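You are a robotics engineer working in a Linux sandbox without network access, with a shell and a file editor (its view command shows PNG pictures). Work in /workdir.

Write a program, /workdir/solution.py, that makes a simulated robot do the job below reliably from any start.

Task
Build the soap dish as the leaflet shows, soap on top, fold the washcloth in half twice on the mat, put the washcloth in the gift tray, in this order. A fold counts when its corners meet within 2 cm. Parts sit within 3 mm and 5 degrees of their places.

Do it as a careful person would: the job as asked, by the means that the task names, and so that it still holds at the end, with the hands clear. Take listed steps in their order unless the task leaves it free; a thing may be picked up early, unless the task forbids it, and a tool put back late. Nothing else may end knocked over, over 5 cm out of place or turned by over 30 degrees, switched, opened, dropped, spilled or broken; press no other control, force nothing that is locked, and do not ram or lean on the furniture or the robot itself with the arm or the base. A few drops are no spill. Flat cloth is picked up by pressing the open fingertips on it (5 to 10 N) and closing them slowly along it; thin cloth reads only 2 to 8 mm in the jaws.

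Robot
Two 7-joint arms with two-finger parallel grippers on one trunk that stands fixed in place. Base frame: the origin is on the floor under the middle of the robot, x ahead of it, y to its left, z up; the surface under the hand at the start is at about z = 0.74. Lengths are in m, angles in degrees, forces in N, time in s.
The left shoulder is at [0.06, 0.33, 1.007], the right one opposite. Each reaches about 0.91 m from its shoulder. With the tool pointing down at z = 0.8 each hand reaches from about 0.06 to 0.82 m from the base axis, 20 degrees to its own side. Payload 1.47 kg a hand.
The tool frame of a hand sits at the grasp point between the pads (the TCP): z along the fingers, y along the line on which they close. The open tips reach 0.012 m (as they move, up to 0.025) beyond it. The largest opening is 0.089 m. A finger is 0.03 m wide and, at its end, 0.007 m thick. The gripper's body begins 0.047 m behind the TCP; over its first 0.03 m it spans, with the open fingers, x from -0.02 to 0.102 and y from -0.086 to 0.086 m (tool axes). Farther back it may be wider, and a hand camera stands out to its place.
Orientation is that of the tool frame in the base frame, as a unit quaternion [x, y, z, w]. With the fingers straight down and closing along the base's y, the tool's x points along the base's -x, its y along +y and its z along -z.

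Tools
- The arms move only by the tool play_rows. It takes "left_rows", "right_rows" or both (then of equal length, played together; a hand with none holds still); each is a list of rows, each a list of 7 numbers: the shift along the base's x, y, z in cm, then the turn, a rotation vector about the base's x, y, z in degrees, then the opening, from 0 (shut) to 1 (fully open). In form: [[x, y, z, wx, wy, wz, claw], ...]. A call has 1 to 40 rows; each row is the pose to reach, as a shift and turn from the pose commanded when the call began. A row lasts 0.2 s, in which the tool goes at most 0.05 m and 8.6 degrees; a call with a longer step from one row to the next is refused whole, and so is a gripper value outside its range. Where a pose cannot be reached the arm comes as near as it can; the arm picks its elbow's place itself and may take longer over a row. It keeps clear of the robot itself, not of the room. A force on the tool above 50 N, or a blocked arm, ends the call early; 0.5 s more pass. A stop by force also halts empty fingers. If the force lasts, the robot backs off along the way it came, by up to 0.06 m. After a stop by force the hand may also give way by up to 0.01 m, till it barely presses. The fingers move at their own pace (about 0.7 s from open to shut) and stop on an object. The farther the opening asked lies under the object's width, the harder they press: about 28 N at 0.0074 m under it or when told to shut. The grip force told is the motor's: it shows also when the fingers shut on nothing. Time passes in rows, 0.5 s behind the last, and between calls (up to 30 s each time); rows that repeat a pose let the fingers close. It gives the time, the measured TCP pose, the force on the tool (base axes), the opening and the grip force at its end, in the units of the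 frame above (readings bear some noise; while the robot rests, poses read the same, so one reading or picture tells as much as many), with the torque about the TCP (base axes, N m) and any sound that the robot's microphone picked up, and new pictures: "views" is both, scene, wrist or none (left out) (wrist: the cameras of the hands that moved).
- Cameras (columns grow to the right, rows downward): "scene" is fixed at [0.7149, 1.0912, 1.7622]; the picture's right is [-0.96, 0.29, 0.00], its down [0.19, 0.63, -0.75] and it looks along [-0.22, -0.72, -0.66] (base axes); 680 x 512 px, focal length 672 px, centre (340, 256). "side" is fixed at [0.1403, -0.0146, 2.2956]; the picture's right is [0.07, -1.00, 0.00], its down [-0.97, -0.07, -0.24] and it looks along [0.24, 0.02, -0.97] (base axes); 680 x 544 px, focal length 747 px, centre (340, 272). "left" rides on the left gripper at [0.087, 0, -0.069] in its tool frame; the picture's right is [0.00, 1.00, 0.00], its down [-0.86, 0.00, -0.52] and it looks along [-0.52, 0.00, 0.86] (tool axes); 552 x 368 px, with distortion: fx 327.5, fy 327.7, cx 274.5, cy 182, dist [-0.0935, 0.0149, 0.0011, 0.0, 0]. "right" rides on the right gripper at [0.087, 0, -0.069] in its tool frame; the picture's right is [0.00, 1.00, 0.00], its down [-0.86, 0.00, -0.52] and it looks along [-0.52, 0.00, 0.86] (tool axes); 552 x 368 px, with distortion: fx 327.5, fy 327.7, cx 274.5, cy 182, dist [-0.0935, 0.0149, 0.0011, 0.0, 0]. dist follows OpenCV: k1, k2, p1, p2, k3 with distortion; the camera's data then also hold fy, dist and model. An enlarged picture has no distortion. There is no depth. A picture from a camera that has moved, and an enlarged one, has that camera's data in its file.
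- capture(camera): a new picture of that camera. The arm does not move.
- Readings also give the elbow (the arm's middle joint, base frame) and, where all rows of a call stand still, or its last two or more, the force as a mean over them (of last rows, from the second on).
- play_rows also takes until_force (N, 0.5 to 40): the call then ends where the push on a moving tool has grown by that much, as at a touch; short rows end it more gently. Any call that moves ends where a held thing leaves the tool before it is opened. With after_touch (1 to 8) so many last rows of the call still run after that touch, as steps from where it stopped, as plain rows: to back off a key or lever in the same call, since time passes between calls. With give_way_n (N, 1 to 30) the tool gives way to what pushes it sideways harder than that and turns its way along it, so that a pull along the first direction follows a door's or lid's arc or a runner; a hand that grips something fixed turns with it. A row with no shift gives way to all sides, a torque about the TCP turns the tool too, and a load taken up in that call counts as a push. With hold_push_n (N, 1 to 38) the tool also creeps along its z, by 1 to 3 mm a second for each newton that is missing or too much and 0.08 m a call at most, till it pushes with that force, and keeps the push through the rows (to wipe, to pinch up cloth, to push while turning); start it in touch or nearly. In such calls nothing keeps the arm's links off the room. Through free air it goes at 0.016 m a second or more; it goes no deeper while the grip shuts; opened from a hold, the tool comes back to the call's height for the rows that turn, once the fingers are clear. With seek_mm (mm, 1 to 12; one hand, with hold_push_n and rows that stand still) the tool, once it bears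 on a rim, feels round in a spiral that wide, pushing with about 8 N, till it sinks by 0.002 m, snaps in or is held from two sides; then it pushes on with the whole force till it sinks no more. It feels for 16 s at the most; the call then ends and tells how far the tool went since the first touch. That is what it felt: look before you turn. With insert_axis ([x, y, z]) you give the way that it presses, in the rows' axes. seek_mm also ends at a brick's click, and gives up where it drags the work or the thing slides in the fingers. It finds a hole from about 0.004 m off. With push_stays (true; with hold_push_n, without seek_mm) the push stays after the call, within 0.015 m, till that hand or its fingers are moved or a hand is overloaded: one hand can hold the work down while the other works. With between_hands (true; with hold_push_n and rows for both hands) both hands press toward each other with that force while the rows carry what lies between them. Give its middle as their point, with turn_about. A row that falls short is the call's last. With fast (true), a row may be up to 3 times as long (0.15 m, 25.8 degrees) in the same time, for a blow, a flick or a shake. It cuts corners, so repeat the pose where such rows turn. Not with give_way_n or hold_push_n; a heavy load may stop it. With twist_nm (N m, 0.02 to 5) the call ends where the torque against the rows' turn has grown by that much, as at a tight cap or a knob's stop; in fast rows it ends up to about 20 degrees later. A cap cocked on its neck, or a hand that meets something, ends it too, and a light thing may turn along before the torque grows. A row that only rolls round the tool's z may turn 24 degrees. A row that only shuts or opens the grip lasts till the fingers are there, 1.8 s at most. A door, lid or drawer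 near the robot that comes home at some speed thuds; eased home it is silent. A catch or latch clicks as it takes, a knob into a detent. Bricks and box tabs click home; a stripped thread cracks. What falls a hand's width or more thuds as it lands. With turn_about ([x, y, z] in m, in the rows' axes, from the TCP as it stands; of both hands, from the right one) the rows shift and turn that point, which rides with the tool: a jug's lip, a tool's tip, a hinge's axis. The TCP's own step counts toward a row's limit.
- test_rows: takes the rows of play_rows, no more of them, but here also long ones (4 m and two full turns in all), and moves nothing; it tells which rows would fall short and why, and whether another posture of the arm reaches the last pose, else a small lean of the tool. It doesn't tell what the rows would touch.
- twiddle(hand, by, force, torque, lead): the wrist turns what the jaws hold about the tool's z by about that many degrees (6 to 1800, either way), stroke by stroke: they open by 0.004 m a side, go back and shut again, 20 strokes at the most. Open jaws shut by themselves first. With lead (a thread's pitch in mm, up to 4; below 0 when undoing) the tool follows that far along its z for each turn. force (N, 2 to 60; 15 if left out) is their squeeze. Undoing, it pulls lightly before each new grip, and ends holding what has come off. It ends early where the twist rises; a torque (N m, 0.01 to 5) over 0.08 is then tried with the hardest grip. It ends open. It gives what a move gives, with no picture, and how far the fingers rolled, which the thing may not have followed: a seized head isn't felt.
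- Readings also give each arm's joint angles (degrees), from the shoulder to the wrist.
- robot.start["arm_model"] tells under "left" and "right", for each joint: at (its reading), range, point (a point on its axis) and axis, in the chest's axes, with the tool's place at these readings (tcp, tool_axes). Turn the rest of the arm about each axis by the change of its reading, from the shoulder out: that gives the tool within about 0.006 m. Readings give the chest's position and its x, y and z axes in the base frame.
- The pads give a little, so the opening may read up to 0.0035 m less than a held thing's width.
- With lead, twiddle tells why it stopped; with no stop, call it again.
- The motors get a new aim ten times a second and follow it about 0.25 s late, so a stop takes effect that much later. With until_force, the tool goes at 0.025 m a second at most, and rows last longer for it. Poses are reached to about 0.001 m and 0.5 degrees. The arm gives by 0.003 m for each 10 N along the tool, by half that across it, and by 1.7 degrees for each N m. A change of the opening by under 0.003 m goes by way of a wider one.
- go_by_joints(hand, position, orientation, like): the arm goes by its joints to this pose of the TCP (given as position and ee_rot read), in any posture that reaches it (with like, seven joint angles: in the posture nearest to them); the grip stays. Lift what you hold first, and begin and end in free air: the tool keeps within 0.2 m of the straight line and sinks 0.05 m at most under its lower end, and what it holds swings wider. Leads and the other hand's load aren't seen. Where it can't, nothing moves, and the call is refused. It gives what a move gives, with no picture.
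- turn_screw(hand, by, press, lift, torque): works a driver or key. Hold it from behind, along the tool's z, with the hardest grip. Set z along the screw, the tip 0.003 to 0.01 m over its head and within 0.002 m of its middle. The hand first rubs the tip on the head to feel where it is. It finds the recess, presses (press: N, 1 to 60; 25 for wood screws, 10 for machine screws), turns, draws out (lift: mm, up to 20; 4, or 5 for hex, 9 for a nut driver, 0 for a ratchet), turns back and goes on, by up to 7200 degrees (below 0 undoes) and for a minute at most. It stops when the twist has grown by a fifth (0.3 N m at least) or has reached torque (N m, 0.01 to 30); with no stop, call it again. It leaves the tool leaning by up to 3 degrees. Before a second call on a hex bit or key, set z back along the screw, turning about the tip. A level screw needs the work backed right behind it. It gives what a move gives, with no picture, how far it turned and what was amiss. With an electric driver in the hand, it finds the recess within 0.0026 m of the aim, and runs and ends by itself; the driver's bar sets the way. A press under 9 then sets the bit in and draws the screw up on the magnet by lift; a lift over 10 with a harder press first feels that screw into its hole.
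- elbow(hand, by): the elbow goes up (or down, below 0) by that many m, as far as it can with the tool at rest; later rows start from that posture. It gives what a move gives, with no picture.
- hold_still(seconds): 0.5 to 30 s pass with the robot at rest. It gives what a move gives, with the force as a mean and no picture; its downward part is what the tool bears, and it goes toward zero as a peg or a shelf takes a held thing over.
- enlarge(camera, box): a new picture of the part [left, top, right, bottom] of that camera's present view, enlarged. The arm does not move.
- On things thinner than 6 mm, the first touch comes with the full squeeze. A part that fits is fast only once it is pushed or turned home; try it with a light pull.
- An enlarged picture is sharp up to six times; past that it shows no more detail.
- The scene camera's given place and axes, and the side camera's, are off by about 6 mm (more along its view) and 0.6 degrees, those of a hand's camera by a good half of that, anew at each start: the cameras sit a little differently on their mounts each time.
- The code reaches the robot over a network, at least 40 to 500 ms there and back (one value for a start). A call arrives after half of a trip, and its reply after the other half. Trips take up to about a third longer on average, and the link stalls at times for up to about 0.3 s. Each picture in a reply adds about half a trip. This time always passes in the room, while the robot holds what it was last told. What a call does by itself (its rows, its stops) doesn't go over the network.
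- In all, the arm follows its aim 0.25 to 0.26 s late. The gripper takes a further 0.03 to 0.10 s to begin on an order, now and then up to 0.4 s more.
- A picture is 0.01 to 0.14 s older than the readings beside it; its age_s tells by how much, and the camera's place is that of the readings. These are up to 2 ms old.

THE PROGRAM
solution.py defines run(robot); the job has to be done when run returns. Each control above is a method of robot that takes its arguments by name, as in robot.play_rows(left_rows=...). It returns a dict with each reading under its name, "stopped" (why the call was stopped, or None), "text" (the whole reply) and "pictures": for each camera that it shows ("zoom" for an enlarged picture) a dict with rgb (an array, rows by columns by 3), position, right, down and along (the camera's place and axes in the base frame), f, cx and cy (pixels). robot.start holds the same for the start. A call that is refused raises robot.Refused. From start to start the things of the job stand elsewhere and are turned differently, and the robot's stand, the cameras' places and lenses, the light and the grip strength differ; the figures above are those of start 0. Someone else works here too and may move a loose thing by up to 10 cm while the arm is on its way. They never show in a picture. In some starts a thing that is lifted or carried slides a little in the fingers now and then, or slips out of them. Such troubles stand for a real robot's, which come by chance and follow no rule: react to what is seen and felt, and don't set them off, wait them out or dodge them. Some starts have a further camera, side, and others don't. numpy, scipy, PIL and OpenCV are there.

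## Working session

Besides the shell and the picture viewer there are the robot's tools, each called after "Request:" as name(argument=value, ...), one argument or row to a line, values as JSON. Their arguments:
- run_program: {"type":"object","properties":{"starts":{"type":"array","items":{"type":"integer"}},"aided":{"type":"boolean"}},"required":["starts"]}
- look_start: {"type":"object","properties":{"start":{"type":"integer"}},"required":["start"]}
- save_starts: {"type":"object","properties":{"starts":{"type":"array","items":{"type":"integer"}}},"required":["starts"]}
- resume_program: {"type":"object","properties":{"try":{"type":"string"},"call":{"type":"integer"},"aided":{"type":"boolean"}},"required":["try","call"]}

Start 0 reads:
time_s: 0.0
left_position: [0.4393, 0.1461, 1.0294]
left_ee_rot: [0.0, 1.0, 0.0, 0.0]
left_force: [0.0, 0.3, 0.0]
left_ft_torque: [0.01, 0.01, -0.02]
left_grip_width: 0.0888
left_gripper_force: 0.2
left_joint angles: [40.2, -11.3, -13.0, 118.3, -2.6, 72.7, -151.8]
left_elbow: [0.0614, 0.3454, 1.3]
right_position: [0.4256, -0.1813, 1.039]
right_ee_rot: [0.0, 1.0, 0.0, 0.0]
right_force: [0.3, 0.4, -0.3]
right_ft_torque: [0.0, 0.04, 0.0]
right_grip_width: 0.0889
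right_gripper_force: 0.1
right_joint angles: [81.7, -27.2, -48.8, 121.1, -20.6, 78.4, -139.5]
right_elbow: [0.082, -0.4382, 1.2808]
chest position: [-0.0001, -0.0002, 1.0071]
chest axes: [[1.0, 0.0004, 0.0], [-0.0004, 1.0, 0.0], [0.0, 0.0, 1.0]]
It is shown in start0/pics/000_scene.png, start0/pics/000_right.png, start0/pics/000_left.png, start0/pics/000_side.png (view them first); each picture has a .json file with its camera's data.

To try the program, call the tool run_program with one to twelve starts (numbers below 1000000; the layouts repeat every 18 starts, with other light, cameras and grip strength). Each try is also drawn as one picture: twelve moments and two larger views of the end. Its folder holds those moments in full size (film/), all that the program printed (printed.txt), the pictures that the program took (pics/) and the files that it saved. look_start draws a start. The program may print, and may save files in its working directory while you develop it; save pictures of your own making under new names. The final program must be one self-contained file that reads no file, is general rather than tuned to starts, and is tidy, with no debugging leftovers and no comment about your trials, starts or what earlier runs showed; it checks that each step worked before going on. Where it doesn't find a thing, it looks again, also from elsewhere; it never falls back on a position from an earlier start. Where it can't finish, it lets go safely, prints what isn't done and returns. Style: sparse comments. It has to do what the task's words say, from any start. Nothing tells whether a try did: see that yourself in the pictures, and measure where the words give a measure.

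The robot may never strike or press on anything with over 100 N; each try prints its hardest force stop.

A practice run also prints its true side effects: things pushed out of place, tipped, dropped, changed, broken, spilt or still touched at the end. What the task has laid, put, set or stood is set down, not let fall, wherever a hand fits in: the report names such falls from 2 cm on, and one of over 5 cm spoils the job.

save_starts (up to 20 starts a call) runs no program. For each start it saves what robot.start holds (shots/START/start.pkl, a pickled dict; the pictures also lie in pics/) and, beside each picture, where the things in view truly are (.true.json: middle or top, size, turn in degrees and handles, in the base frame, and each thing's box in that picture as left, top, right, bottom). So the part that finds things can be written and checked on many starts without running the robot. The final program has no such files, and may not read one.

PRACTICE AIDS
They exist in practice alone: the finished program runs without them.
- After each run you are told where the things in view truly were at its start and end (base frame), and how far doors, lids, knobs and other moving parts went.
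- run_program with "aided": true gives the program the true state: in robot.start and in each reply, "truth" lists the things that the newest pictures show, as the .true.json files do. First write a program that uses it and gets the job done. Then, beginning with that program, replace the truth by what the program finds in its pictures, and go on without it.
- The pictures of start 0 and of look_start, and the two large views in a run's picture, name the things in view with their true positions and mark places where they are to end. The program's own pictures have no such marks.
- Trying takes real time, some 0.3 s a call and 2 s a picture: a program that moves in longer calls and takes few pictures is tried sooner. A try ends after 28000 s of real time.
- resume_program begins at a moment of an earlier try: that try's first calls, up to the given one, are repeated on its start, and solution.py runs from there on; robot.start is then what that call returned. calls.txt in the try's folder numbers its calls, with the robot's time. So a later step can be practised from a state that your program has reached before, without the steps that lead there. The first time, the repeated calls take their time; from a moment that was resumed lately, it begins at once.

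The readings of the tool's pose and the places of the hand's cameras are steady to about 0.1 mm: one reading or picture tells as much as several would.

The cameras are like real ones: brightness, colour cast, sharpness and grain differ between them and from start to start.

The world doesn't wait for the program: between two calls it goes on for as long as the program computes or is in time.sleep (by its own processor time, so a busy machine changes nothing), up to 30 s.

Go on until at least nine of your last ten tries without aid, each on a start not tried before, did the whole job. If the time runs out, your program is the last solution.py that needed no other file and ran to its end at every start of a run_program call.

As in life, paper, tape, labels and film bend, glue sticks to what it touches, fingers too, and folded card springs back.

```bash
cd /workdir; ls -laR . | head -50; cat start0/pics/*.json; nproc; free -g; python3 -c "import cv2, scipy, numpy; print(cv2.__version__, scipy.__version__, numpy.__version__)"; pip list 2>/dev/null
```

```text
.:
total 16
drwxr-xr-x  4 agent agent 4096 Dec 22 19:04 .
drwxr-xr-x 22 root  root  4096 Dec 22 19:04 ..
drwxr-xr-x  2 agent agent 4096 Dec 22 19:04 pics
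drwxr-xr-x  3 agent agent 4096 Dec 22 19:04 start0

./pics:
total 8
drwxr-xr-x 2 agent agent 4096 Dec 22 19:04 .
drwxr-xr-x 4 agent agent 4096 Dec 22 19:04 ..

./start0:
total 12
drwxr-xr-x 3 agent agent 4096 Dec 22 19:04 .
drwxr-xr-x 4 agent agent 4096 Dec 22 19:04 ..
drwxr-xr-x 2 agent agent 4096 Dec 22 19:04 pics

./start0/pics:
total 1412
drwxr-xr-x 2 agent agent   4096 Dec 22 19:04 .
drwxr-xr-x 3 agent agent   4096 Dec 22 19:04 ..
-rw-r--r-- 1 agent agent    269 Jan  1  1970 000_left.json
-rw-r--r-- 1 agent agent 238303 Jan  1  1970 000_left.png
-rw-r--r-- 1 agent agent    269 Jan  1  1970 000_right.json
-rw-r--r-- 1 agent agent 243775 Jan  1  1970 000_right.png
-rw-r--r-- 1 agent agent    197 Jan  1  1970 000_scene.json
-rw-r--r-- 1 agent agent 443656 Jan  1  1970 000_scene.png
-rw-r--r-- 1 agent agent    199 Jan  1  1970 000_side.json
-rw-r--r-- 1 agent agent 483892 Jan  1  1970 000_side.png
{"position": [0.3528, 0.1457, 1.0985], "right": [-0.0015, 1.0, 0.001], "down": [0.8555, 0.0008, 0.5179], "along": [0.5179, 0.0017, -0.8555], "f": 327.5, "cx": 274.5, "cy": 182.0, "fy": 327.7, "dist": [-0.0935, 0.0149, 0.0011, 0.0, 0], "model": "radial", "age_s": 0.028}{"position": [0.3389, -0.1823, 1.1077], "right": [-0.0013, 1.0, 0.0006], "down": [0.8554, 0.0007, 0.518], "along": [0.518, 0.0012, -0.8554], "f": 327.5, "cx": 274.5, "cy": 182.0, "fy": 327.7, "dist": [-0.0935, 0.0149, 0.0011, 0.0, 0], "model": "radial", "age_s": 0.049}{"position": [0.7149, 1.0912, 1.7622], "right": [-0.9577, 0.2877, 0.0], "down": [0.1888, 0.6283, -0.7548], "along": [-0.2172, -0.7228, -0.656], "f": 672.1, "cx": 340.0, "cy": 256.0, "age_s": 0.049}{"position": [0.1403, -0.0146, 2.2956], "right": [0.0737, -0.9973, 0.0], "down": [-0.9681, -0.0716, -0.2403], "along": [0.2396, 0.0177, -0.9707], "f": 747.3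, "cx": 340.0, "cy": 272.0, "age_s": 0.048}2
               total        used        free      shared  buff/cache   available
Mem:               3           0           3           0           0           3
Swap:              0           0           0
4.12.0 1.16.1 2.3.5
```

View /workdir/start0/pics/000_scene.png

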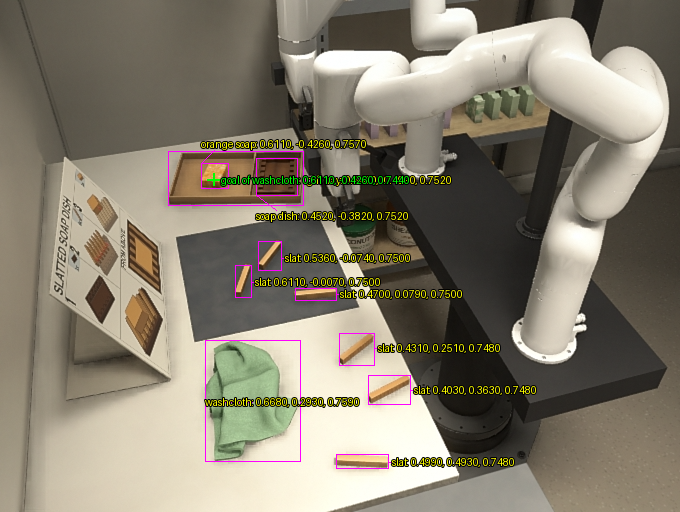

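View /workdir/start0/pics/000_right.png

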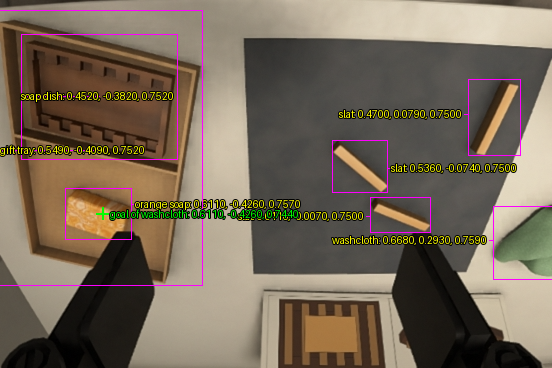

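View /workdir/start0/pics/000_left.png

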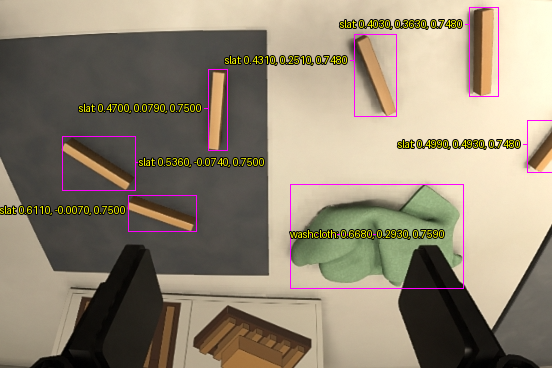

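View /workdir/start0/pics/000_side.png

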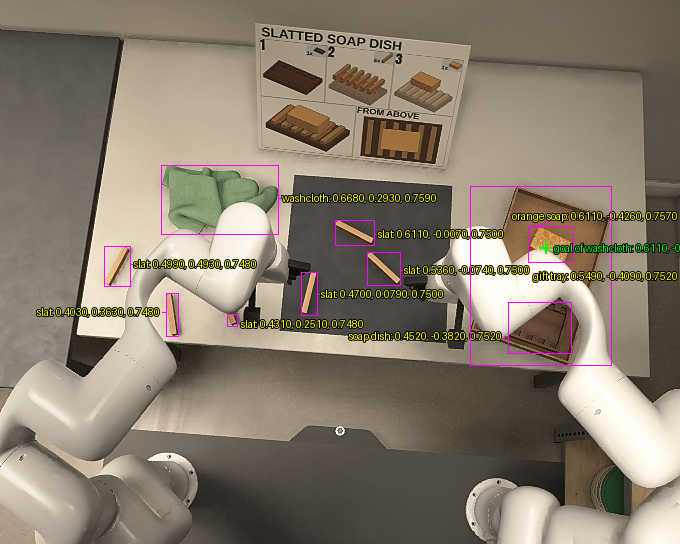

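Request:
save_starts(
  starts=[0,1,2,3,4,5,6,7,8,9,10,11,12,13,14,15,16,17],
)

```text
shots/0: start.pkl, pics/000_scene.true.json, pics/000_right.true.json, pics/000_left.true.json, pics/000_side.true.json
shots/1: start.pkl, pics/000_scene.true.json, pics/000_right.true.json, pics/000_left.true.json, pics/000_side.true.json
shots/2: start.pkl, pics/000_scene.true.json, pics/000_right.true.json, pics/000_left.true.json, pics/000_side.true.json
shots/3: start.pkl, pics/000_scene.true.json, pics/000_right.true.json, pics/000_left.true.json, pics/000_side.true.json
shots/4: start.pkl, pics/000_scene.true.json, pics/000_right.true.json, pics/000_left.true.json, pics/000_side.true.json
shots/5: start.pkl, pics/000_scene.true.json, pics/000_right.true.json, pics/000_left.true.json, pics/000_side.true.json
shots/6: start.pkl, pics/000_scene.true.json, pics/000_right.true.json, pics/000_left.true.json, pics/000_side.true.json
shots/7: start.pkl, pics/000_scene.true.json, pics/000_right.true.json, pics/000_left.true.json, pics/000_side.true.json
shots/8: start.pkl, pics/000_scene.true.json, pics/000_right.true.json, pics/000_left.true.json, pics/000_side.true.json
shots/9: start.pkl, pics/000_scene.true.json, pics/000_right.true.json, pics/000_left.true.json, pics/000_side.true.json
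shots/10: start.pkl, pics/000_scene.true.json, pics/000_right.true.json, pics/000_left.true.json, pics/000_side.true.json
shots/11: start.pkl, pics/000_scene.true.json, pics/000_right.true.json, pics/000_left.true.json, pics/000_side.true.json
shots/12: start.pkl, pics/000_scene.true.json, pics/000_right.true.json, pics/000_left.true.json, pics/000_side.true.json
shots/13: start.pkl, pics/000_scene.true.json, pics/000_right.true.json, pics/000_left.true.json, pics/000_side.true.json
shots/14: start.pkl, pics/000_scene.true.json, pics/000_right.true.json, pics/000_left.true.json, pics/000_side.true.json
shots/15: start.pkl, pics/000_scene.true.json, pics/000_right.true.json, pics/000_left.true.json, pics/000_side.true.json
shots/16: start.pkl, pics/000_scene.true.json, pics/000_right.true.json, pics/000_left.true.json, pics/000_side.true.json
shots/17: start.pkl, pics/000_scene.true.json, pics/000_right.true.json, pics/000_left.true.json, pics/000_side.true.json
```

```bash
cd /workdir; ls shots/0 shots/0/pics; cat shots/0/pics/000_scene.true.json; echo; cat shots/0/pics/000_side.true.json; echo; python3 -c "
import pickle
d=pickle.load(open('shots/0/start.pkl','rb'))
for k,v in d.items():
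    if k=='pictures':
        for c,p in v.items(): print(c,{a:(b if a!='rgb' else b.shape) for a,b in p.items()})
    else: print(k,':',v)
"
```

```text
shots/0:
pics
start.pkl

shots/0/pics:
000_left.json
000_left.png
000_left.true.json
000_right.json
000_right.png
000_right.true.json
000_scene.json
000_scene.png
000_scene.true.json
000_side.json
000_side.png
000_side.true.json
{"time_s": 0.0, "things": [{"name": "slat", "centre": [0.403, 0.363, 0.748], "size": [0.012, 0.088, 0.017], "yaw": 105.0, "tilt": 0, "foot_top_z": [0.74, 0.757], "box": [368, 375, 410, 404]}, {"name": "slat", "centre": [0.499, 0.493, 0.748], "size": [0.012, 0.088, 0.017], "yaw": -110.0, "tilt": 0, "foot_top_z": [0.74, 0.757], "box": [336, 454, 388, 468]}, {"name": "slat", "centre": [0.47, 0.079, 0.75], "size": [0.012, 0.088, 0.017], "yaw": -99.0, "tilt": 0, "foot_top_z": [0.742, 0.759], "box": [295, 288, 336, 300]}, {"name": "slat", "centre": [0.611, -0.007, 0.75], "size": [0.012, 0.088, 0.017], "yaw": 156.0, "tilt": 0, "foot_top_z": [0.742, 0.759], "box": [235, 265, 251, 297]}, {"name": "slat", "centre": [0.536, -0.074, 0.75], "size": [0.012, 0.088, 0.017], "yaw": 140.0, "tilt": 0, "foot_top_z": [0.742, 0.759], "box": [258, 241, 281, 270]}, {"name": "slat", "centre": [0.431, 0.251, 0.748], "size": [0.012, 0.088, 0.017], "yaw": -61.0, "tilt": 0, "foot_top_z": [0.74, 0.757], "box": [339, 333, 374, 365]}, {"name": "orange soap", "centre": [0.611, -0.426, 0.757], "size": [0.08, 0.052, 0.026], "yaw": 67.0, "tilt": 0, "foot_top_z": [0.744, 0.77], "box": [201, 163, 228, 188]}, {"name": "washcloth", "centre": [0.668, 0.293, 0.759], "corners": [[0.609, 0.21, 0.746], [0.7, 0.17, 0.743], [0.737, 0.418, 0.744], [0.603, 0.388, 0.743]], "top_z": 0.791, "own_corners": [[0.671, 0.287, 0.743], [0.7, 0.17, 0.743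], [0.569, 0.339, 0.743], [0.737, 0.418, 0.744]], "lies_open": 0.34, "box": [205, 340, 300, 461]}, {"name": "mat", "top": [0.562, -0.04, 0.742], "size": [0.35, 0.35], "yaw": 90.0}, {"name": "gift tray inside", "top": [0.611, -0.426, 0.744], "size": [0.2, 0.196], "yaw": -105.0}, {"name": "soap dish", "centre": [0.452, -0.382, 0.752], "size": [0.16, 0.1, 0.016], "yaw": 75.0, "tilt": 0, "foot_top_z": [0.744, 0.76], "box": [256, 158, 297, 195]}, {"name": "gift tray", "centre": [0.549, -0.409, 0.752], "size": [0.21, 0.334, 0.024], "yaw": 75.0, "tilt": 0, "foot_top_z": [0.74, 0.764], "box": [168, 151, 303, 205]}]}
{"time_s": 0.0, "things": [{"name": "slat", "centre": [0.403, 0.363, 0.748], "size": [0.012, 0.088, 0.017], "yaw": 105.0, "tilt": 0, "foot_top_z": [0.74, 0.757], "box": [166, 293, 178, 336]}, {"name": "slat", "centre": [0.499, 0.493, 0.748], "size": [0.012, 0.088, 0.017], "yaw": -110.0, "tilt": 0, "foot_top_z": [0.74, 0.757], "box": [104, 246, 130, 286]}, {"name": "slat", "centre": [0.47, 0.079, 0.75], "size": [0.012, 0.088, 0.017], "yaw": -99.0, "tilt": 0, "foot_top_z": [0.742, 0.759], "box": [301, 272, 317, 315]}, {"name": "slat", "centre": [0.611, -0.007, 0.75], "size": [0.012, 0.088, 0.017], "yaw": 156.0, "tilt": 0, "foot_top_z": [0.742, 0.759], "box": [335, 220, 374, 245]}, {"name": "slat", "centre": [0.536, -0.074, 0.75], "size": [0.012, 0.088, 0.017], "yaw": 140.0, "tilt": 0, "foot_top_z": [0.742, 0.759], "box": [367, 252, 400, 285]}, {"name": "slat", "centre": [0.431, 0.251, 0.748], "size": [0.012, 0.088, 0.017], "yaw": -61.0, "tilt": 0, "foot_top_z": [0.74, 0.757], "box": [227, 314, 237, 326]}, {"name": "orange soap", "centre": [0.611, -0.426, 0.757], "size": [0.08, 0.052, 0.026], "yaw": 67.0, "tilt": 0, "foot_top_z": [0.744, 0.77], "box": [528, 227, 573, 262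]}, {"name": "washcloth", "centre": [0.668, 0.293, 0.759], "corners": [[0.609, 0.21, 0.746], [0.7, 0.17, 0.743], [0.737, 0.418, 0.744], [0.603, 0.388, 0.743]], "top_z": 0.791, "own_corners": [[0.671, 0.287, 0.743], [0.7, 0.17, 0.743], [0.569, 0.339, 0.743], [0.737, 0.418, 0.744]], "lies_open": 0.34, "box": [161, 165, 278, 234]}, {"name": "mat", "top": [0.562, -0.04, 0.742], "size": [0.35, 0.35], "yaw": 90.0}, {"name": "gift tray inside", "top": [0.611, -0.426, 0.744], "size": [0.2, 0.196], "yaw": -105.0}, {"name": "soap dish", "centre": [0.452, -0.382, 0.752], "size": [0.16, 0.1, 0.016], "yaw": 75.0, "tilt": 0, "foot_top_z": [0.744, 0.76], "box": [508, 302, 571, 353]}, {"name": "gift tray", "centre": [0.549, -0.409, 0.752], "size": [0.21, 0.334, 0.024], "yaw": 75.0, "tilt": 0, "foot_top_z": [0.74, 0.764], "box": [470, 186, 611, 365]}]}
stopped : None
text : time_s: 0.0
left_position: [0.4393, 0.1461, 1.0294]
left_ee_rot: [0.0, 1.0, 0.0, 0.0]
left_force: [0.0, 0.3, 0.0]
left_ft_torque: [0.01, 0.01, -0.02]
left_grip_width: 0.0888
left_gripper_force: 0.2
left_joint angles: [40.2, -11.3, -13.0, 118.3, -2.6, 72.7, -151.8]
left_elbow: [0.0614, 0.3454, 1.3]
right_position: [0.4256, -0.1813, 1.039]
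right_ee_rot: [0.0, 1.0, 0.0, 0.0]
right_force: [0.3, 0.4, -0.3]
right_ft_torque: [0.0, 0.04, 0.0]
right_grip_width: 0.0889
right_gripper_force: 0.1
right_joint angles: [81.7, -27.2, -48.8, 121.1, -20.6, 78.4, -139.5]
right_elbow: [0.082, -0.4382, 1.2808]
chest position: [-0.0001, -0.0002, 1.0071]
chest axes: [[1.0, 0.0004, 0.0], [-0.0004, 1.0, 0.0], [0.0, 0.0, 1.0]]
time_s : 0.0
left_position : [0.4393, 0.1461, 1.0294]
left_ee_rot : [0.0, 1.0, 0.0, 0.0]
left_force : [0.0, 0.3, 0.0]
left_ft_torque : [0.01, 0.01, -0.02]
left_grip_width : 0.0888
left_gripper_force : 0.2
left_joint angles : [40.2, -11.3, -13.0, 118.3, -2.6, 72.7, -151.8]
left_elbow : [0.0614, 0.3454, 1.3]
right_position : [0.4256, -0.1813, 1.039]
right_ee_rot : [0.0, 1.0, 0.0, 0.0]
right_force : [0.3, 0.4, -0.3]
right_ft_torque : [0.0, 0.04, 0.0]
right_grip_width : 0.0889
right_gripper_force : 0.1
right_joint angles : [81.7, -27.2, -48.8, 121.1, -20.6, 78.4, -139.5]
right_elbow : [0.082, -0.4382, 1.2808]
chest position : [-0.0001, -0.0002, 1.0071]
chest axes : [[1.0, 0.0004, 0.0], [-0.0004, 1.0, 0.0], [0.0, 0.0, 1.0]]
scene {'position': array([0.7149, 1.0912, 1.7622]), 'right': array([-0.9577,  0.2877,  0.    ]), 'down': array([ 0.1888,  0.6283, -0.7548]), 'along': array([-0.2172, -0.7228, -0.656 ]), 'f': 672.1, 'cx': 340.0, 'cy': 256.0, 'age_s': 0.049, 'rgb': (512, 680, 3)}
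right {'position': array([ 0.3389, -0.1823,  1.1077]), 'right': array([-1.3e-03,  1.0e+00,  6.0e-04]), 'down': array([8.554e-01, 7.000e-04, 5.180e-01]), 'along': array([ 0.518 ,  0.0012, -0.8554]), 'f': 327.5, 'cx': 274.5, 'cy': 182.0, 'fy': 327.7, 'dist': array([-0.0935,  0.0149,  0.0011,  0.    ,  0.    ]), 'model': 'radial', 'age_s': 0.049, 'rgb': (368, 552, 3)}
left {'position': array([0.3528, 0.1457, 1.0985]), 'right': array([-0.0015,  1.    ,  0.001 ]), 'down': array([8.555e-01, 8.000e-04, 5.179e-01]), 'along': array([ 0.5179,  0.0017, -0.8555]), 'f': 327.5, 'cx': 274.5, 'cy': 182.0, 'fy': 327.7, 'dist': array([-0.0935,  0.0149,  0.0011,  0.    ,  0.    ]), 'model': 'radial', 'age_s': 0.028, 'rgb': (368, 552, 3)}
side {'position': array([ 0.1403, -0.0146,  2.2956]), 'right': array([ 0.0737, -0.9973,  0.    ]), 'down': array([-0.9681, -0.0716, -0.2403]), 'along': array([ 0.2396,  0.0177, -0.9707]), 'f': 747.3, 'cx': 340.0, 'cy': 272.0, 'age_s': 0.048, 'rgb': (544, 680, 3)}
arm_model : {'left': {'at': [40.17, -11.3, -13.02, 118.35, -2.65, 72.69, -151.79], 'range': [[-175.0, 175.0], [-116.0, 118.0], [-175.0, 175.0], [-3.0, 181.0], [-175.0, 175.0], [-95.0, 178.0], [-175.0, 175.0]], 'point': [[0.06, 0.33, 0.0], [0.06, 0.33, 0.0], [0.0161, 0.367, 0.2873], [0.0621, 0.3437, 0.2973], [0.3723, 0.1815, 0.2693], [0.3723, 0.1815, 0.2693], [0.4393, 0.1456, 0.1723]], 'axis': [[0.0, 0.0, -1.0], [0.6451, 0.7641, 0.0], [0.1497, -0.1264, -0.9806], [0.4598, 0.8869, -0.0441], [-0.8415, 0.451, 0.2976], [0.4724, 0.8814, 0.0], [0.0001, 0.0, 1.0]], 'slides': [False, False, False, False, False, False, False], 'tcp': [0.4393, 0.1456, 0.0225], 'tool_axes': [[-1.0, -0.0003, 0.0001], [-0.0003, 1.0, 0.0], [-0.0001, 0.0, -1.0]]}, 'right': {'at': [81.67, -27.23, -48.79, 121.08, -20.58, 78.41, -139.48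], 'range': [[-175.0, 175.0], [-116.0, 118.0], [-175.0, 175.0], [-3.0, 181.0], [-175.0, 175.0], [-95.0, 178.0], [-175.0, 175.0]], 'point': [[0.06, -0.33, 0.0], [0.06, -0.33, 0.0], [0.0406, -0.4626, 0.2605], [0.0841, -0.4379, 0.2764], [0.3679, -0.2311, 0.2786], [0.3679, -0.2311, 0.2786], [0.4256, -0.1817, 0.1817]], 'axis': [[0.0, 0.0, 1.0], [-0.9894, 0.1449, 0.0], [-0.0663, -0.4527, 0.8892], [-0.5549, 0.7574, 0.3442], [0.7445, 0.6367, -0.2008], [-0.65, 0.7599, -0.0001], [0.0001, -0.0001, -1.0]], 'slides': [False, False, False, False, False, False, False], 'tcp': [0.4256, -0.1817, 0.0319], 'tool_axes': [[-1.0, -0.0004, -0.0001], [-0.0004, 1.0, -0.0001], [0.0001, -0.0001, -1.0]]}}
```

```bash
cd /workdir; mkdir -p w; cat > w/summ.py <<'E'
import json,pickle,glob,os,numpy as np,cv2,sys
for s in range(18):
    th={}
    for f in sorted(glob.glob(f'shots/{s}/pics/*.true.json')):
        for t in json.load(open(f))['things']:
            t=dict(t); t.pop('box',None)
            th[json.dumps(t)]=t
    d=pickle.load(open(f'shots/{s}/start.pkl','rb'))
    print('==',s,list(d['pictures']),d['left_position'],d['right_position'],d['chest position'],d['pictures']['scene']['position'],d['pictures'].get('side',{}).get('position'))
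    for t in sorted(th.values(),key=lambda t:t['name']):
        print('  ',t['name'],*[f"{k}={v}" for k,v in t.items() if k not in('name','foot_top_z','corners') and not (k=='tilt' and v==0)])
E
python3 w/summ.py
```

```text
== 0 ['scene', 'right', 'left', 'side'] [0.4393, 0.1461, 1.0294] [0.4256, -0.1813, 1.039] [-0.0001, -0.0002, 1.0071] [0.7149 1.0912 1.7622] [ 0.1403 -0.0146  2.2956]
   gift tray centre=[0.549, -0.409, 0.752] size=[0.21, 0.334, 0.024] yaw=75.0
   gift tray inside top=[0.611, -0.426, 0.744] size=[0.2, 0.196] yaw=-105.0
   mat top=[0.562, -0.04, 0.742] size=[0.35, 0.35] yaw=90.0
   orange soap centre=[0.611, -0.426, 0.757] size=[0.08, 0.052, 0.026] yaw=67.0
   slat centre=[0.403, 0.363, 0.748] size=[0.012, 0.088, 0.017] yaw=105.0
   slat centre=[0.499, 0.493, 0.748] size=[0.012, 0.088, 0.017] yaw=-110.0
   slat centre=[0.47, 0.079, 0.75] size=[0.012, 0.088, 0.017] yaw=-99.0
   slat centre=[0.611, -0.007, 0.75] size=[0.012, 0.088, 0.017] yaw=156.0
   slat centre=[0.536, -0.074, 0.75] size=[0.012, 0.088, 0.017] yaw=140.0
   slat centre=[0.431, 0.251, 0.748] size=[0.012, 0.088, 0.017] yaw=-61.0
   soap dish centre=[0.452, -0.382, 0.752] size=[0.16, 0.1, 0.016] yaw=75.0
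   washcloth centre=[0.668, 0.293, 0.759] top_z=0.791 own_corners=[[0.671, 0.287, 0.743], [0.7, 0.17, 0.743], [0.569, 0.339, 0.743], [0.737, 0.418, 0.744]] lies_open=0.34
== 1 ['scene', 'right', 'left', 'side'] [0.4803, 0.2505, 1.0181] [0.3809, -0.0907, 1.0903] [-0.0, 0.0, 1.0069] [ 0.8498 -0.6502  1.5524] [0.0422 1.3358 1.8867]
   gift tray inside top=[0.67, -0.265, 0.746] size=[0.2, 0.196] yaw=-48.0
   mat top=[0.612, -0.04, 0.742] size=[0.35, 0.35] yaw=90.0
   orange soap centre=[0.67, -0.265, 0.759] size=[0.08, 0.052, 0.026] yaw=124.0
   slat centre=[0.539, 0.262, 0.748] size=[0.012, 0.088, 0.017] yaw=18.0
   slat centre=[0.441, 0.154, 0.75] size=[0.012, 0.088, 0.017] yaw=7.0 tilt=2
   slat centre=[0.478, 0.267, 0.748] size=[0.012, 0.088, 0.017] yaw=157.0
   slat centre=[0.709, 0.022, 0.75] size=[0.012, 0.088, 0.017] yaw=77.0
   slat centre=[0.565, -0.041, 0.75] size=[0.012, 0.088, 0.017] yaw=-79.0
   slat centre=[0.555, 0.137, 0.75] size=[0.012, 0.088, 0.017] yaw=116.0 tilt=5
   washcloth centre=[0.705, 0.302, 0.761] top_z=0.799 own_corners=[[0.713, 0.301, 0.743], [0.746, 0.19, 0.745], [0.62, 0.371, 0.743], [0.782, 0.431, 0.744]] lies_open=0.35
== 2 ['scene', 'right', 'left', 'side'] [0.4189, 0.1963, 1.0806] [0.4402, -0.1433, 1.0148] [0.0001, 0.0001, 1.0071] [-0.1046  1.3414  1.8299] [0.1478 0.7557 1.4353]
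   gift tray centre=[0.531, -0.379, 0.752] size=[0.21, 0.334, 0.024] yaw=-86.0
   gift tray inside top=[0.467, -0.383, 0.744] size=[0.2, 0.196] yaw=94.0
   mat top=[0.562, -0.04, 0.742] size=[0.35, 0.35] yaw=90.0
   orange soap centre=[0.467, -0.383, 0.757] size=[0.08, 0.052, 0.026] yaw=-94.0
   slat centre=[0.511, 0.125, 0.75] size=[0.012, 0.088, 0.017] yaw=133.0
   slat centre=[0.521, 0.418, 0.748] size=[0.012, 0.088, 0.017] yaw=93.0
   slat centre=[0.445, 0.423, 0.748] size=[0.012, 0.088, 0.017] yaw=177.0
   slat centre=[0.546, -0.077, 0.75] size=[0.012, 0.088, 0.017] yaw=88.0
   slat centre=[0.41, 0.087, 0.75] size=[0.012, 0.088, 0.017] yaw=124.0
   slat centre=[0.669, -0.067, 0.75] size=[0.012, 0.088, 0.017] yaw=178.0
   soap dish centre=[0.632, -0.372, 0.752] size=[0.16, 0.1, 0.016] yaw=-86.0
   washcloth centre=[0.618, 0.338, 0.759] top_z=0.792 own_corners=[[0.63, 0.34, 0.743], [0.686, 0.237, 0.743], [0.498, 0.367, 0.743], [0.647, 0.488, 0.744]] lies_open=0.37
== 3 ['scene', 'right', 'left', 'side'] [0.4284, 0.1746, 1.0656] [0.4202, -0.1943, 1.0673] [-0.0, -0.0001, 1.007] [ 0.6471 -0.7698  1.7258] [0.1342 0.6949 1.9937]
   gift tray inside top=[0.608, -0.532, 0.744] size=[0.2, 0.196] yaw=163.0
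   mat top=[0.662, -0.09, 0.742] size=[0.35, 0.35] yaw=90.0
   orange soap centre=[0.608, -0.532, 0.757] size=[0.08, 0.052, 0.026] yaw=-25.0
   slat centre=[0.627, 0.439, 0.748] size=[0.012, 0.088, 0.017] yaw=64.0
   slat centre=[0.562, 0.363, 0.748] size=[0.012, 0.088, 0.017] yaw=-126.0
   slat centre=[0.773, -0.042, 0.75] size=[0.012, 0.088, 0.017] yaw=-89.0
   slat centre=[0.473, -0.013, 0.75] size=[0.012, 0.088, 0.017] yaw=-16.0 tilt=4
   slat centre=[0.513, 0.186, 0.748] size=[0.012, 0.088, 0.017] yaw=-63.0
   slat centre=[0.658, -0.179, 0.75] size=[0.012, 0.088, 0.017] yaw=-57.0
   soap dish centre=[0.655, -0.374, 0.752] size=[0.16, 0.1, 0.016] yaw=-17.0
   washcloth centre=[0.76, 0.27, 0.759] top_z=0.792 own_corners=[[0.769, 0.268, 0.742], [0.789, 0.147, 0.743], [0.661, 0.332, 0.743], [0.835, 0.406, 0.744]] lies_open=0.38
== 4 ['scene', 'right', 'left', 'side'] [0.4083, 0.2182, 1.0488] [0.445, -0.1271, 1.051] [0.0, 0.0001, 1.007] [ 0.6077 -0.6746  1.5875] [-0.1129  1.1247  2.1258]
   gift tray centre=[0.566, -0.35, 0.753] size=[0.21, 0.334, 0.024] yaw=-134.0
   gift tray inside top=[0.52, -0.305, 0.745] size=[0.2, 0.196] yaw=46.0
   mat top=[0.562, 0.01, 0.742] size=[0.35, 0.35] yaw=90.0
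   orange soap centre=[0.52, -0.305, 0.758] size=[0.08, 0.052, 0.026] yaw=-142.0
   slat centre=[0.553, 0.496, 0.748] size=[0.012, 0.088, 0.017] yaw=40.0
   slat centre=[0.441, 0.139, 0.75] size=[0.012, 0.088, 0.017] yaw=-25.0
   slat centre=[0.474, 0.274, 0.748] size=[0.012, 0.088, 0.017] yaw=64.0
   slat centre=[0.612, 0.174, 0.75] size=[0.012, 0.088, 0.017] yaw=-104.0
   slat centre=[0.469, 0.007, 0.75] size=[0.012, 0.088, 0.017] yaw=129.0
   slat centre=[0.464, 0.436, 0.748] size=[0.012, 0.088, 0.017] yaw=-29.0
   washcloth centre=[0.608, 0.37, 0.759] top_z=0.792 own_corners=[[0.618, 0.374, 0.743], [0.663, 0.256, 0.743], [0.494, 0.413, 0.743], [0.653, 0.512, 0.744]] lies_open=0.37
== 5 ['scene', 'right', 'left', 'side'] [0.3631, 0.1466, 1.0886] [0.4343, -0.1597, 1.0306] [-0.0002, 0.0, 1.0072] [0.3609 0.9807 1.7575] [1.0032 0.6461 1.536 ]
   gift tray inside top=[0.666, -0.334, 0.745] size=[0.2, 0.196] yaw=27.0
   mat top=[0.712, -0.04, 0.742] size=[0.35, 0.35] yaw=90.0
   orange soap centre=[0.666, -0.334, 0.758] size=[0.08, 0.052, 0.026] yaw=-161.0
   slat centre=[0.549, 0.333, 0.748] size=[0.012, 0.088, 0.017] yaw=-30.0
   slat centre=[0.603, 0.409, 0.748] size=[0.012, 0.088, 0.017] yaw=98.0
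   slat centre=[0.59, 0.093, 0.75] size=[0.012, 0.088, 0.017] yaw=67.0
   slat centre=[0.697, 0.184, 0.748] size=[0.012, 0.088, 0.017] yaw=-82.0
   slat centre=[0.7, 0.006, 0.75] size=[0.012, 0.088, 0.017] yaw=-164.0
   slat centre=[0.589, -0.109, 0.75] size=[0.012, 0.088, 0.017] yaw=158.0
   washcloth centre=[0.805, 0.324, 0.757] top_z=0.793 own_corners=[[0.824, 0.32, 0.743], [0.865, 0.211, 0.743], [0.677, 0.343, 0.743], [0.857, 0.486, 0.744]] lies_open=0.42
== 6 ['scene', 'right', 'left', 'side'] [0.4405, 0.1429, 1.0001] [0.4423, -0.1362, 1.0125] [0.0, -0.0001, 1.0069] [ 0.439  -0.8371  1.4593] [0.3694 0.7379 1.4592]
   gift tray centre=[0.61, -0.33, 0.753] size=[0.21, 0.334, 0.024] yaw=72.0 tilt=1
   gift tray inside top=[0.671, -0.35, 0.745] size=[0.2, 0.196] yaw=-108.0
   mat top=[0.612, -0.09, 0.742] size=[0.35, 0.35] yaw=90.0
   orange soap centre=[0.671, -0.35, 0.758] size=[0.08, 0.052, 0.026] yaw=64.0 tilt=1
   slat centre=[0.538, 0.344, 0.748] size=[0.012, 0.088, 0.017] yaw=-164.0
   slat centre=[0.428, 0.063, 0.748] size=[0.012, 0.088, 0.017] yaw=175.0
   slat centre=[0.618, -0.005, 0.75] size=[0.012, 0.088, 0.017] yaw=-109.0
   slat centre=[0.483, -0.023, 0.75] size=[0.012, 0.088, 0.017] yaw=-170.0
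   slat centre=[0.657, -0.093, 0.75] size=[0.012, 0.088, 0.017] yaw=134.0
   slat centre=[0.547, 0.083, 0.75] size=[0.012, 0.088, 0.017] yaw=105.0
   soap dish centre=[0.514, -0.298, 0.754] size=[0.16, 0.1, 0.016] yaw=72.0 tilt=1
   washcloth centre=[0.635, 0.31, 0.76] top_z=0.798 own_corners=[[0.646, 0.307, 0.743], [0.68, 0.198, 0.746], [0.568, 0.382, 0.743], [0.721, 0.432, 0.744]] lies_open=0.37
== 7 ['scene', 'right', 'left', 'side'] [0.3804, 0.0928, 1.0787] [0.4444, -0.2308, 1.0665] [-0.0001, 0.0, 1.0069] [0.6499 0.4336 1.6438] [ 0.2794 -0.7044  1.521 ]
   gift tray centre=[0.539, -0.375, 0.753] size=[0.21, 0.334, 0.024] yaw=-94.0 tilt=1
   gift tray inside top=[0.475, -0.371, 0.745] size=[0.2, 0.196] yaw=86.0
   mat top=[0.562, -0.14, 0.742] size=[0.35, 0.35] yaw=90.0
   orange soap centre=[0.475, -0.371, 0.758] size=[0.08, 0.052, 0.026] yaw=-102.0 tilt=1
   slat centre=[0.396, 0.01, 0.75] size=[0.012, 0.088, 0.017] yaw=-87.0
   slat centre=[0.424, 0.045, 0.75] size=[0.012, 0.088, 0.017] yaw=81.0 tilt=6
   slat centre=[0.489, 0.108, 0.748] size=[0.012, 0.088, 0.017] yaw=72.0
   slat centre=[0.452, -0.14, 0.75] size=[0.012, 0.088, 0.017] yaw=162.0
   slat centre=[0.597, -0.057, 0.75] size=[0.012, 0.088, 0.017] yaw=-14.0
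   slat centre=[0.508, -0.175, 0.75] size=[0.012, 0.088, 0.017] yaw=177.0
   soap dish centre=[0.64, -0.382, 0.753] size=[0.16, 0.1, 0.016] yaw=-94.0 tilt=1
   washcloth centre=[0.593, 0.228, 0.758] top_z=0.792 own_corners=[[0.607, 0.231, 0.743], [0.669, 0.124, 0.743], [0.475, 0.243, 0.743], [0.61, 0.382, 0.745]] lies_open=0.38
== 8 ['scene', 'right', 'left', 'side'] [0.4319, 0.1663, 1.0629] [0.4104, -0.2139, 1.0747] [0.0, -0.0, 1.007] [0.6624 0.8123 1.4309] [ 0.0563 -0.1652  1.8861]
   gift tray centre=[0.507, -0.413, 0.752] size=[0.21, 0.334, 0.024] yaw=33.0
   gift tray inside top=[0.542, -0.467, 0.744] size=[0.2, 0.196] yaw=-147.0
   mat top=[0.512, -0.04, 0.742] size=[0.35, 0.35] yaw=90.0
   orange soap centre=[0.542, -0.467, 0.757] size=[0.08, 0.052, 0.026] yaw=25.0
   slat centre=[0.38, 0.064, 0.75] size=[0.012, 0.088, 0.017] yaw=48.0
   slat centre=[0.432, 0.218, 0.748] size=[0.012, 0.088, 0.017] yaw=-141.0
   slat centre=[0.419, -0.098, 0.75] size=[0.012, 0.088, 0.017] yaw=96.0
   slat centre=[0.402, 0.439, 0.748] size=[0.012, 0.088, 0.017] yaw=94.0
   slat centre=[0.592, 0.0, 0.75] size=[0.012, 0.088, 0.017] yaw=-85.0
   slat centre=[0.395, 0.137, 0.75] size=[0.012, 0.088, 0.017] yaw=78.0 tilt=8
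   soap dish centre=[0.452, -0.328, 0.752] size=[0.16, 0.1, 0.016] yaw=33.0
   washcloth centre=[0.58, 0.342, 0.76] top_z=0.795 own_corners=[[0.583, 0.341, 0.743], [0.632, 0.234, 0.743], [0.465, 0.377, 0.743], [0.625, 0.48, 0.744]] lies_open=0.34
== 9 ['scene', 'right', 'left', 'side'] [0.4041, 0.3664, 1.0791] [0.4837, -0.0876, 0.9921] [0.0001, 0.0002, 1.007] [-0.0352  1.074   1.7246] [ 0.8855 -0.7151  1.5239]
   gift tray centre=[0.566, -0.285, 0.753] size=[0.21, 0.334, 0.024] yaw=32.0
   gift tray inside top=[0.6, -0.339, 0.745] size=[0.2, 0.196] yaw=-148.0
   mat top=[0.562, 0.06, 0.742] size=[0.35, 0.35] yaw=90.0
   orange soap centre=[0.6, -0.339, 0.758] size=[0.08, 0.052, 0.026] yaw=24.0
   slat centre=[0.438, 0.538, 0.748] size=[0.012, 0.088, 0.017] yaw=-152.0
   slat centre=[0.557, 0.126, 0.75] size=[0.012, 0.088, 0.017] yaw=116.0
   slat centre=[0.393, 0.214, 0.75] size=[0.012, 0.088, 0.017] yaw=-122.0
   slat centre=[0.506, 0.336, 0.748] size=[0.012, 0.088, 0.017] yaw=18.0
   slat centre=[0.41, 0.358, 0.748] size=[0.012, 0.088, 0.017] yaw=-165.0
   slat centre=[0.569, 0.007, 0.75] size=[0.012, 0.088, 0.017] yaw=-110.0
   soap dish centre=[0.512, -0.2, 0.754] size=[0.16, 0.1, 0.016] yaw=32.0
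   washcloth centre=[0.66, 0.376, 0.759] top_z=0.797 own_corners=[[0.662, 0.377, 0.742], [0.693, 0.263, 0.743], [0.569, 0.432, 0.743], [0.734, 0.499, 0.744]] lies_open=0.35
== 10 ['scene', 'right', 'left', 'side'] [0.4354, 0.1572, 1.0277] [0.4197, -0.195, 1.0152] [0.0001, -0.0001, 1.0069] [-0.0314  1.0938  1.5525] [ 0.7223 -0.5402  1.6956]
   gift tray centre=[0.504, -0.346, 0.752] size=[0.21, 0.334, 0.024] yaw=98.0
   gift tray inside top=[0.568, -0.337, 0.744] size=[0.2, 0.196] yaw=-82.0
   mat top=[0.512, 0.01, 0.742] size=[0.35, 0.35] yaw=90.0
   orange soap centre=[0.568, -0.337, 0.757] size=[0.08, 0.052, 0.026] yaw=90.0
   slat centre=[0.474, 0.169, 0.75] size=[0.012, 0.088, 0.017] yaw=157.0
   slat centre=[0.361, 0.42, 0.748] size=[0.012, 0.088, 0.017] yaw=-118.0
   slat centre=[0.356, 0.04, 0.75] size=[0.012, 0.088, 0.017] yaw=-129.0
   slat centre=[0.442, 0.315, 0.748] size=[0.012, 0.088, 0.017] yaw=150.0
   slat centre=[0.439, -0.054, 0.75] size=[0.012, 0.088, 0.017] yaw=153.0
   slat centre=[0.341, -0.027, 0.75] size=[0.012, 0.088, 0.017] yaw=-91.0
   soap dish centre=[0.404, -0.359, 0.752] size=[0.16, 0.1, 0.016] yaw=98.0
   washcloth centre=[0.618, 0.362, 0.76] top_z=0.795 own_corners=[[0.627, 0.359, 0.743], [0.664, 0.248, 0.743], [0.509, 0.415, 0.743], [0.665, 0.503, 0.744]] lies_open=0.35
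== 11 ['scene', 'right', 'left', 'side'] [0.4619, 0.0303, 1.0067] [0.3831, -0.2594, 1.077] [-0.0, 0.0, 1.007] [0.4491 0.4829 1.6935] [ 0.2852 -0.6902  1.6935]
   gift tray inside top=[0.61, -0.465, 0.744] size=[0.2, 0.196] yaw=3.0
   mat top=[0.662, -0.14, 0.742] size=[0.35, 0.35] yaw=90.0
   orange soap centre=[0.61, -0.465, 0.757] size=[0.08, 0.052, 0.026] yaw=175.0
   slat centre=[0.558, -0.026, 0.75] size=[0.012, 0.088, 0.017] yaw=67.0
   slat centre=[0.646, 0.043, 0.748] size=[0.012, 0.088, 0.017] yaw=-90.0
   slat centre=[0.657, -0.236, 0.75] size=[0.012, 0.088, 0.017] yaw=24.0
   slat centre=[0.564, 0.11, 0.748] size=[0.012, 0.088, 0.017] yaw=-124.0
   slat centre=[0.568, -0.233, 0.75] size=[0.012, 0.088, 0.017] yaw=-88.0
   slat centre=[0.779, -0.146, 0.75] size=[0.012, 0.088, 0.017] yaw=150.0
   washcloth centre=[0.68, 0.247, 0.761] top_z=0.795 own_corners=[[0.685, 0.243, 0.742], [0.744, 0.148, 0.744], [0.57, 0.264, 0.743], [0.711, 0.385, 0.744]] lies_open=0.32
== 12 ['scene', 'right', 'left', 'side'] [0.4167, 0.2013, 1.0909] [0.4424, -0.1359, 1.0536] [0.0001, 0.0, 1.0072] [0.1843 0.6532 1.3857] [0.7246 0.4854 1.6296]
   gift tray centre=[0.594, -0.293, 0.754] size=[0.21, 0.334, 0.024] yaw=-32.0
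   gift tray inside top=[0.56, -0.347, 0.746] size=[0.2, 0.196] yaw=148.0
   mat top=[0.612, -0.19, 0.742] size=[0.35, 0.35] yaw=90.0
   orange soap centre=[0.56, -0.347, 0.759] size=[0.08, 0.052, 0.026] yaw=-40.0
   slat centre=[0.458, 0.237, 0.748] size=[0.012, 0.088, 0.017] yaw=-93.0
   slat centre=[0.447, 0.186, 0.748] size=[0.012, 0.088, 0.017] yaw=74.0
   slat centre=[0.556, 0.331, 0.748] size=[0.012, 0.088, 0.017] yaw=-92.0
   slat centre=[0.524, 0.069, 0.748] size=[0.012, 0.088, 0.017] yaw=115.0
   slat centre=[0.573, -0.027, 0.75] size=[0.012, 0.088, 0.017] yaw=102.0
   slat centre=[0.431, -0.011, 0.748] size=[0.012, 0.088, 0.017] yaw=139.0
   soap dish centre=[0.648, -0.208, 0.754] size=[0.16, 0.1, 0.016] yaw=-32.0
   washcloth centre=[0.68, 0.16, 0.759] top_z=0.793 own_corners=[[0.695, 0.162, 0.743], [0.751, 0.06, 0.743], [0.546, 0.182, 0.743], [0.703, 0.31, 0.744]] lies_open=0.39
== 13 ['scene', 'right', 'left', 'side'] [0.4266, 0.1794, 1.0248] [0.4169, -0.201, 1.0344] [0.0, -0.0001, 1.0071] [ 0.7765 -0.8445  1.4273] [0.1605 0.9154 1.1014]
   gift tray centre=[0.499, -0.477, 0.752] size=[0.21, 0.334, 0.024] yaw=164.0
   gift tray inside top=[0.516, -0.415, 0.744] size=[0.2, 0.196] yaw=-16.0
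   mat top=[0.512, -0.09, 0.742] size=[0.35, 0.35] yaw=90.0
   orange soap centre=[0.516, -0.415, 0.757] size=[0.08, 0.052, 0.026] yaw=156.0
   slat centre=[0.374, 0.263, 0.748] size=[0.012, 0.088, 0.017] yaw=137.0
   slat centre=[0.509, -0.058, 0.75] size=[0.012, 0.088, 0.017] yaw=-22.0
   slat centre=[0.449, 0.158, 0.748] size=[0.012, 0.088, 0.017] yaw=-155.0
   slat centre=[0.493, 0.459, 0.748] size=[0.012, 0.088, 0.017] yaw=-68.0
   slat centre=[0.344, 0.163, 0.748] size=[0.012, 0.088, 0.017] yaw=38.0
   slat centre=[0.408, -0.131, 0.75] size=[0.012, 0.088, 0.017] yaw=-163.0
   washcloth centre=[0.556, 0.247, 0.76] top_z=0.794 own_corners=[[0.563, 0.243, 0.743], [0.61, 0.142, 0.743], [0.457, 0.269, 0.743], [0.599, 0.388, 0.744]] lies_open=0.32
== 14 ['scene', 'right', 'left', 'side'] [0.4628, -0.0073, 1.0569] [0.4424, -0.4636, 1.052] [-0.0001, 0.0001, 1.007] [-0.1445 -0.8956  1.457 ] [0.7824 0.4855 1.457 ]
   gift tray centre=[0.424, -0.654, 0.752] size=[0.21, 0.334, 0.024] yaw=3.0
   gift tray inside top=[0.428, -0.718, 0.744] size=[0.2, 0.196] yaw=-177.0
   mat top=[0.512, -0.29, 0.742] size=[0.35, 0.35] yaw=90.0
   orange soap centre=[0.428, -0.718, 0.757] size=[0.08, 0.052, 0.026] yaw=-5.0
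   slat centre=[0.428, 0.034, 0.748] size=[0.012, 0.088, 0.017] yaw=19.0
   slat centre=[0.404, 0.186, 0.748] size=[0.012, 0.088, 0.017] yaw=148.0
   slat centre=[0.597, -0.317, 0.75] size=[0.012, 0.088, 0.017] yaw=1.0
   slat centre=[0.324, -0.222, 0.75] size=[0.012, 0.088, 0.017] yaw=-11.0 tilt=16
   slat centre=[0.46, -0.049, 0.748] size=[0.012, 0.088, 0.017] yaw=99.0
   slat centre=[0.354, -0.309, 0.75] size=[0.012, 0.088, 0.017] yaw=-107.0
   soap dish centre=[0.418, -0.553, 0.752] size=[0.16, 0.1, 0.016] yaw=3.0
   washcloth centre=[0.601, 0.023, 0.759] top_z=0.793 own_corners=[[0.616, 0.023, 0.743], [0.67, -0.079, 0.743], [0.486, 0.044, 0.743], [0.611, 0.181, 0.744]] lies_open=0.37
== 15 ['scene', 'right', 'left', 'side'] [0.4711, 0.3189, 1.0103] [0.4513, -0.102, 1.0127] [-0.0001, -0.0001, 1.0069] [0.2081 0.8184 1.4791] [0.8443 0.7907 1.5216]
   gift tray centre=[0.601, -0.34, 0.752] size=[0.21, 0.334, 0.024] yaw=104.0
   gift tray inside top=[0.663, -0.325, 0.744] size=[0.2, 0.196] yaw=-76.0
   mat top=[0.612, 0.01, 0.742] size=[0.35, 0.35] yaw=90.0
   orange soap centre=[0.663, -0.325, 0.757] size=[0.08, 0.052, 0.026] yaw=96.0
   slat centre=[0.511, 0.475, 0.748] size=[0.012, 0.088, 0.017] yaw=-31.0
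   slat centre=[0.481, 0.369, 0.748] size=[0.012, 0.088, 0.017] yaw=-69.0
   slat centre=[0.71, 0.193, 0.749] size=[0.012, 0.088, 0.017] yaw=-93.0 tilt=12
   slat centre=[0.564, 0.262, 0.748] size=[0.012, 0.088, 0.017] yaw=-14.0
   slat centre=[0.606, 0.082, 0.75] size=[0.012, 0.088, 0.017] yaw=40.0
   slat centre=[0.492, 0.134, 0.75] size=[0.012, 0.088, 0.017] yaw=-17.0
   soap dish centre=[0.503, -0.364, 0.752] size=[0.16, 0.1, 0.016] yaw=104.0
   washcloth centre=[0.718, 0.386, 0.76] top_z=0.794 own_corners=[[0.732, 0.387, 0.743], [0.772, 0.28, 0.743], [0.593, 0.426, 0.743], [0.771, 0.528, 0.744]] lies_open=0.37
== 16 ['scene', 'right', 'left', 'side'] [0.4802, 0.2339, 1.0095] [0.4156, -0.2035, 1.0324] [0.0001, 0.0001, 1.007] [ 0.8127 -0.54    1.6721] [ 0.0232 -0.7708  1.9439]
   gift tray centre=[0.511, -0.334, 0.753] size=[0.21, 0.334, 0.024] yaw=8.0
   gift tray inside top=[0.52, -0.397, 0.745] size=[0.2, 0.196] yaw=-172.0
   mat top=[0.512, -0.09, 0.742] size=[0.35, 0.35] yaw=90.0
   orange soap centre=[0.52, -0.397, 0.758] size=[0.08, 0.052, 0.026] yaw=0.0
   slat centre=[0.397, 0.236, 0.748] size=[0.012, 0.088, 0.017] yaw=-103.0
   slat centre=[0.436, 0.374, 0.748] size=[0.012, 0.088, 0.017] yaw=-56.0
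   slat centre=[0.628, -0.056, 0.75] size=[0.012, 0.088, 0.017] yaw=140.0
   slat centre=[0.522, 0.101, 0.748] size=[0.012, 0.088, 0.017] yaw=100.0
   slat centre=[0.361, 0.116, 0.748] size=[0.012, 0.088, 0.017] yaw=124.0
   slat centre=[0.464, 0.013, 0.75] size=[0.012, 0.088, 0.017] yaw=-34.0
   soap dish centre=[0.497, -0.234, 0.754] size=[0.16, 0.1, 0.016] yaw=8.0
   washcloth centre=[0.556, 0.247, 0.76] top_z=0.794 own_corners=[[0.563, 0.243, 0.743], [0.61, 0.142, 0.743], [0.457, 0.269, 0.743], [0.599, 0.388, 0.744]] lies_open=0.32
== 17 ['scene', 'right', 'left', 'side'] [0.4412, 0.2586, 1.0148] [0.4757, -0.1362, 0.982] [-0.0001, -0.0001, 1.0069] [0.7806 0.6914 1.6314] [-0.0557  1.4946  1.7488]
   gift tray centre=[0.59, -0.272, 0.753] size=[0.21, 0.334, 0.024] yaw=77.0
   gift tray inside top=[0.652, -0.287, 0.745] size=[0.2, 0.196] yaw=-103.0
   mat top=[0.562, 0.01, 0.742] size=[0.35, 0.35] yaw=90.0
   orange soap centre=[0.652, -0.287, 0.758] size=[0.08, 0.052, 0.026] yaw=69.0
   slat centre=[0.591, 0.194, 0.75] size=[0.012, 0.088, 0.017] yaw=-110.0 tilt=4
   slat centre=[0.472, 0.403, 0.748] size=[0.012, 0.088, 0.017] yaw=-17.0
   slat centre=[0.464, 0.13, 0.75] size=[0.012, 0.088, 0.017] yaw=46.0
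   slat centre=[0.556, -0.015, 0.75] size=[0.012, 0.088, 0.017] yaw=-128.0
   slat centre=[0.398, 0.309, 0.748] size=[0.012, 0.088, 0.017] yaw=157.0
   slat centre=[0.386, 0.039, 0.75] size=[0.012, 0.088, 0.017] yaw=-44.0 tilt=3
   soap dish centre=[0.492, -0.249, 0.753] size=[0.16, 0.1, 0.016] yaw=77.0
   washcloth centre=[0.606, 0.346, 0.76] top_z=0.794 own_corners=[[0.613, 0.343, 0.743], [0.66, 0.242, 0.743], [0.507, 0.369, 0.743], [0.65, 0.488, 0.744]] lies_open=0.32
```

```bash
cd /workdir; cat > w/mont.py <<'E'
import cv2,numpy as np,sys
def mont(files,cols,out,w=None,labels=None):
    ims=[cv2.imread(f) if isinstance(f,str) else f for f in files]
    if w: ims=[cv2.resize(i,(w,int(i.shape[0]*w/i.shape[1])),interpolation=cv2.INTER_AREA) for i in ims]
    H=max(i.shape[0] for i in ims);W=max(i.shape[1] for i in ims)
    R=(len(ims)+cols-1)//cols
    M=np.zeros((R*H,cols*W,3),np.uint8)
    for k,i in enumerate(ims):
        r,c=divmod(k,cols); M[r*H:r*H+i.shape[0],c*W:c*W+i.shape[1]]=i
        if labels: cv2.putText(M,str(labels[k]),(c*W+5,r*H+18),0,0.55,(0,255,255),2)
    cv2.imwrite(out,M)
if __name__=='__main__':
    import os
    mont(sys.argv[4:],int(sys.argv[2]),sys.argv[1],int(sys.argv[3]) or None,[os.path.basename(f)[:-4] for f in sys.argv[4:]])
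E
python3 -c "
import sys; sys.path.insert(0,'w')
from mont import mont
mont([f'shots/{s}/pics/000_side.png' for s in range(9)],3,'w/a.png',labels=list(range(9)))
mont([f'shots/{s}/pics/000_side.png' for s in range(9,18)],3,'w/b.png',labels=list(range(9,18)))
"
```

```text
(no output)
```

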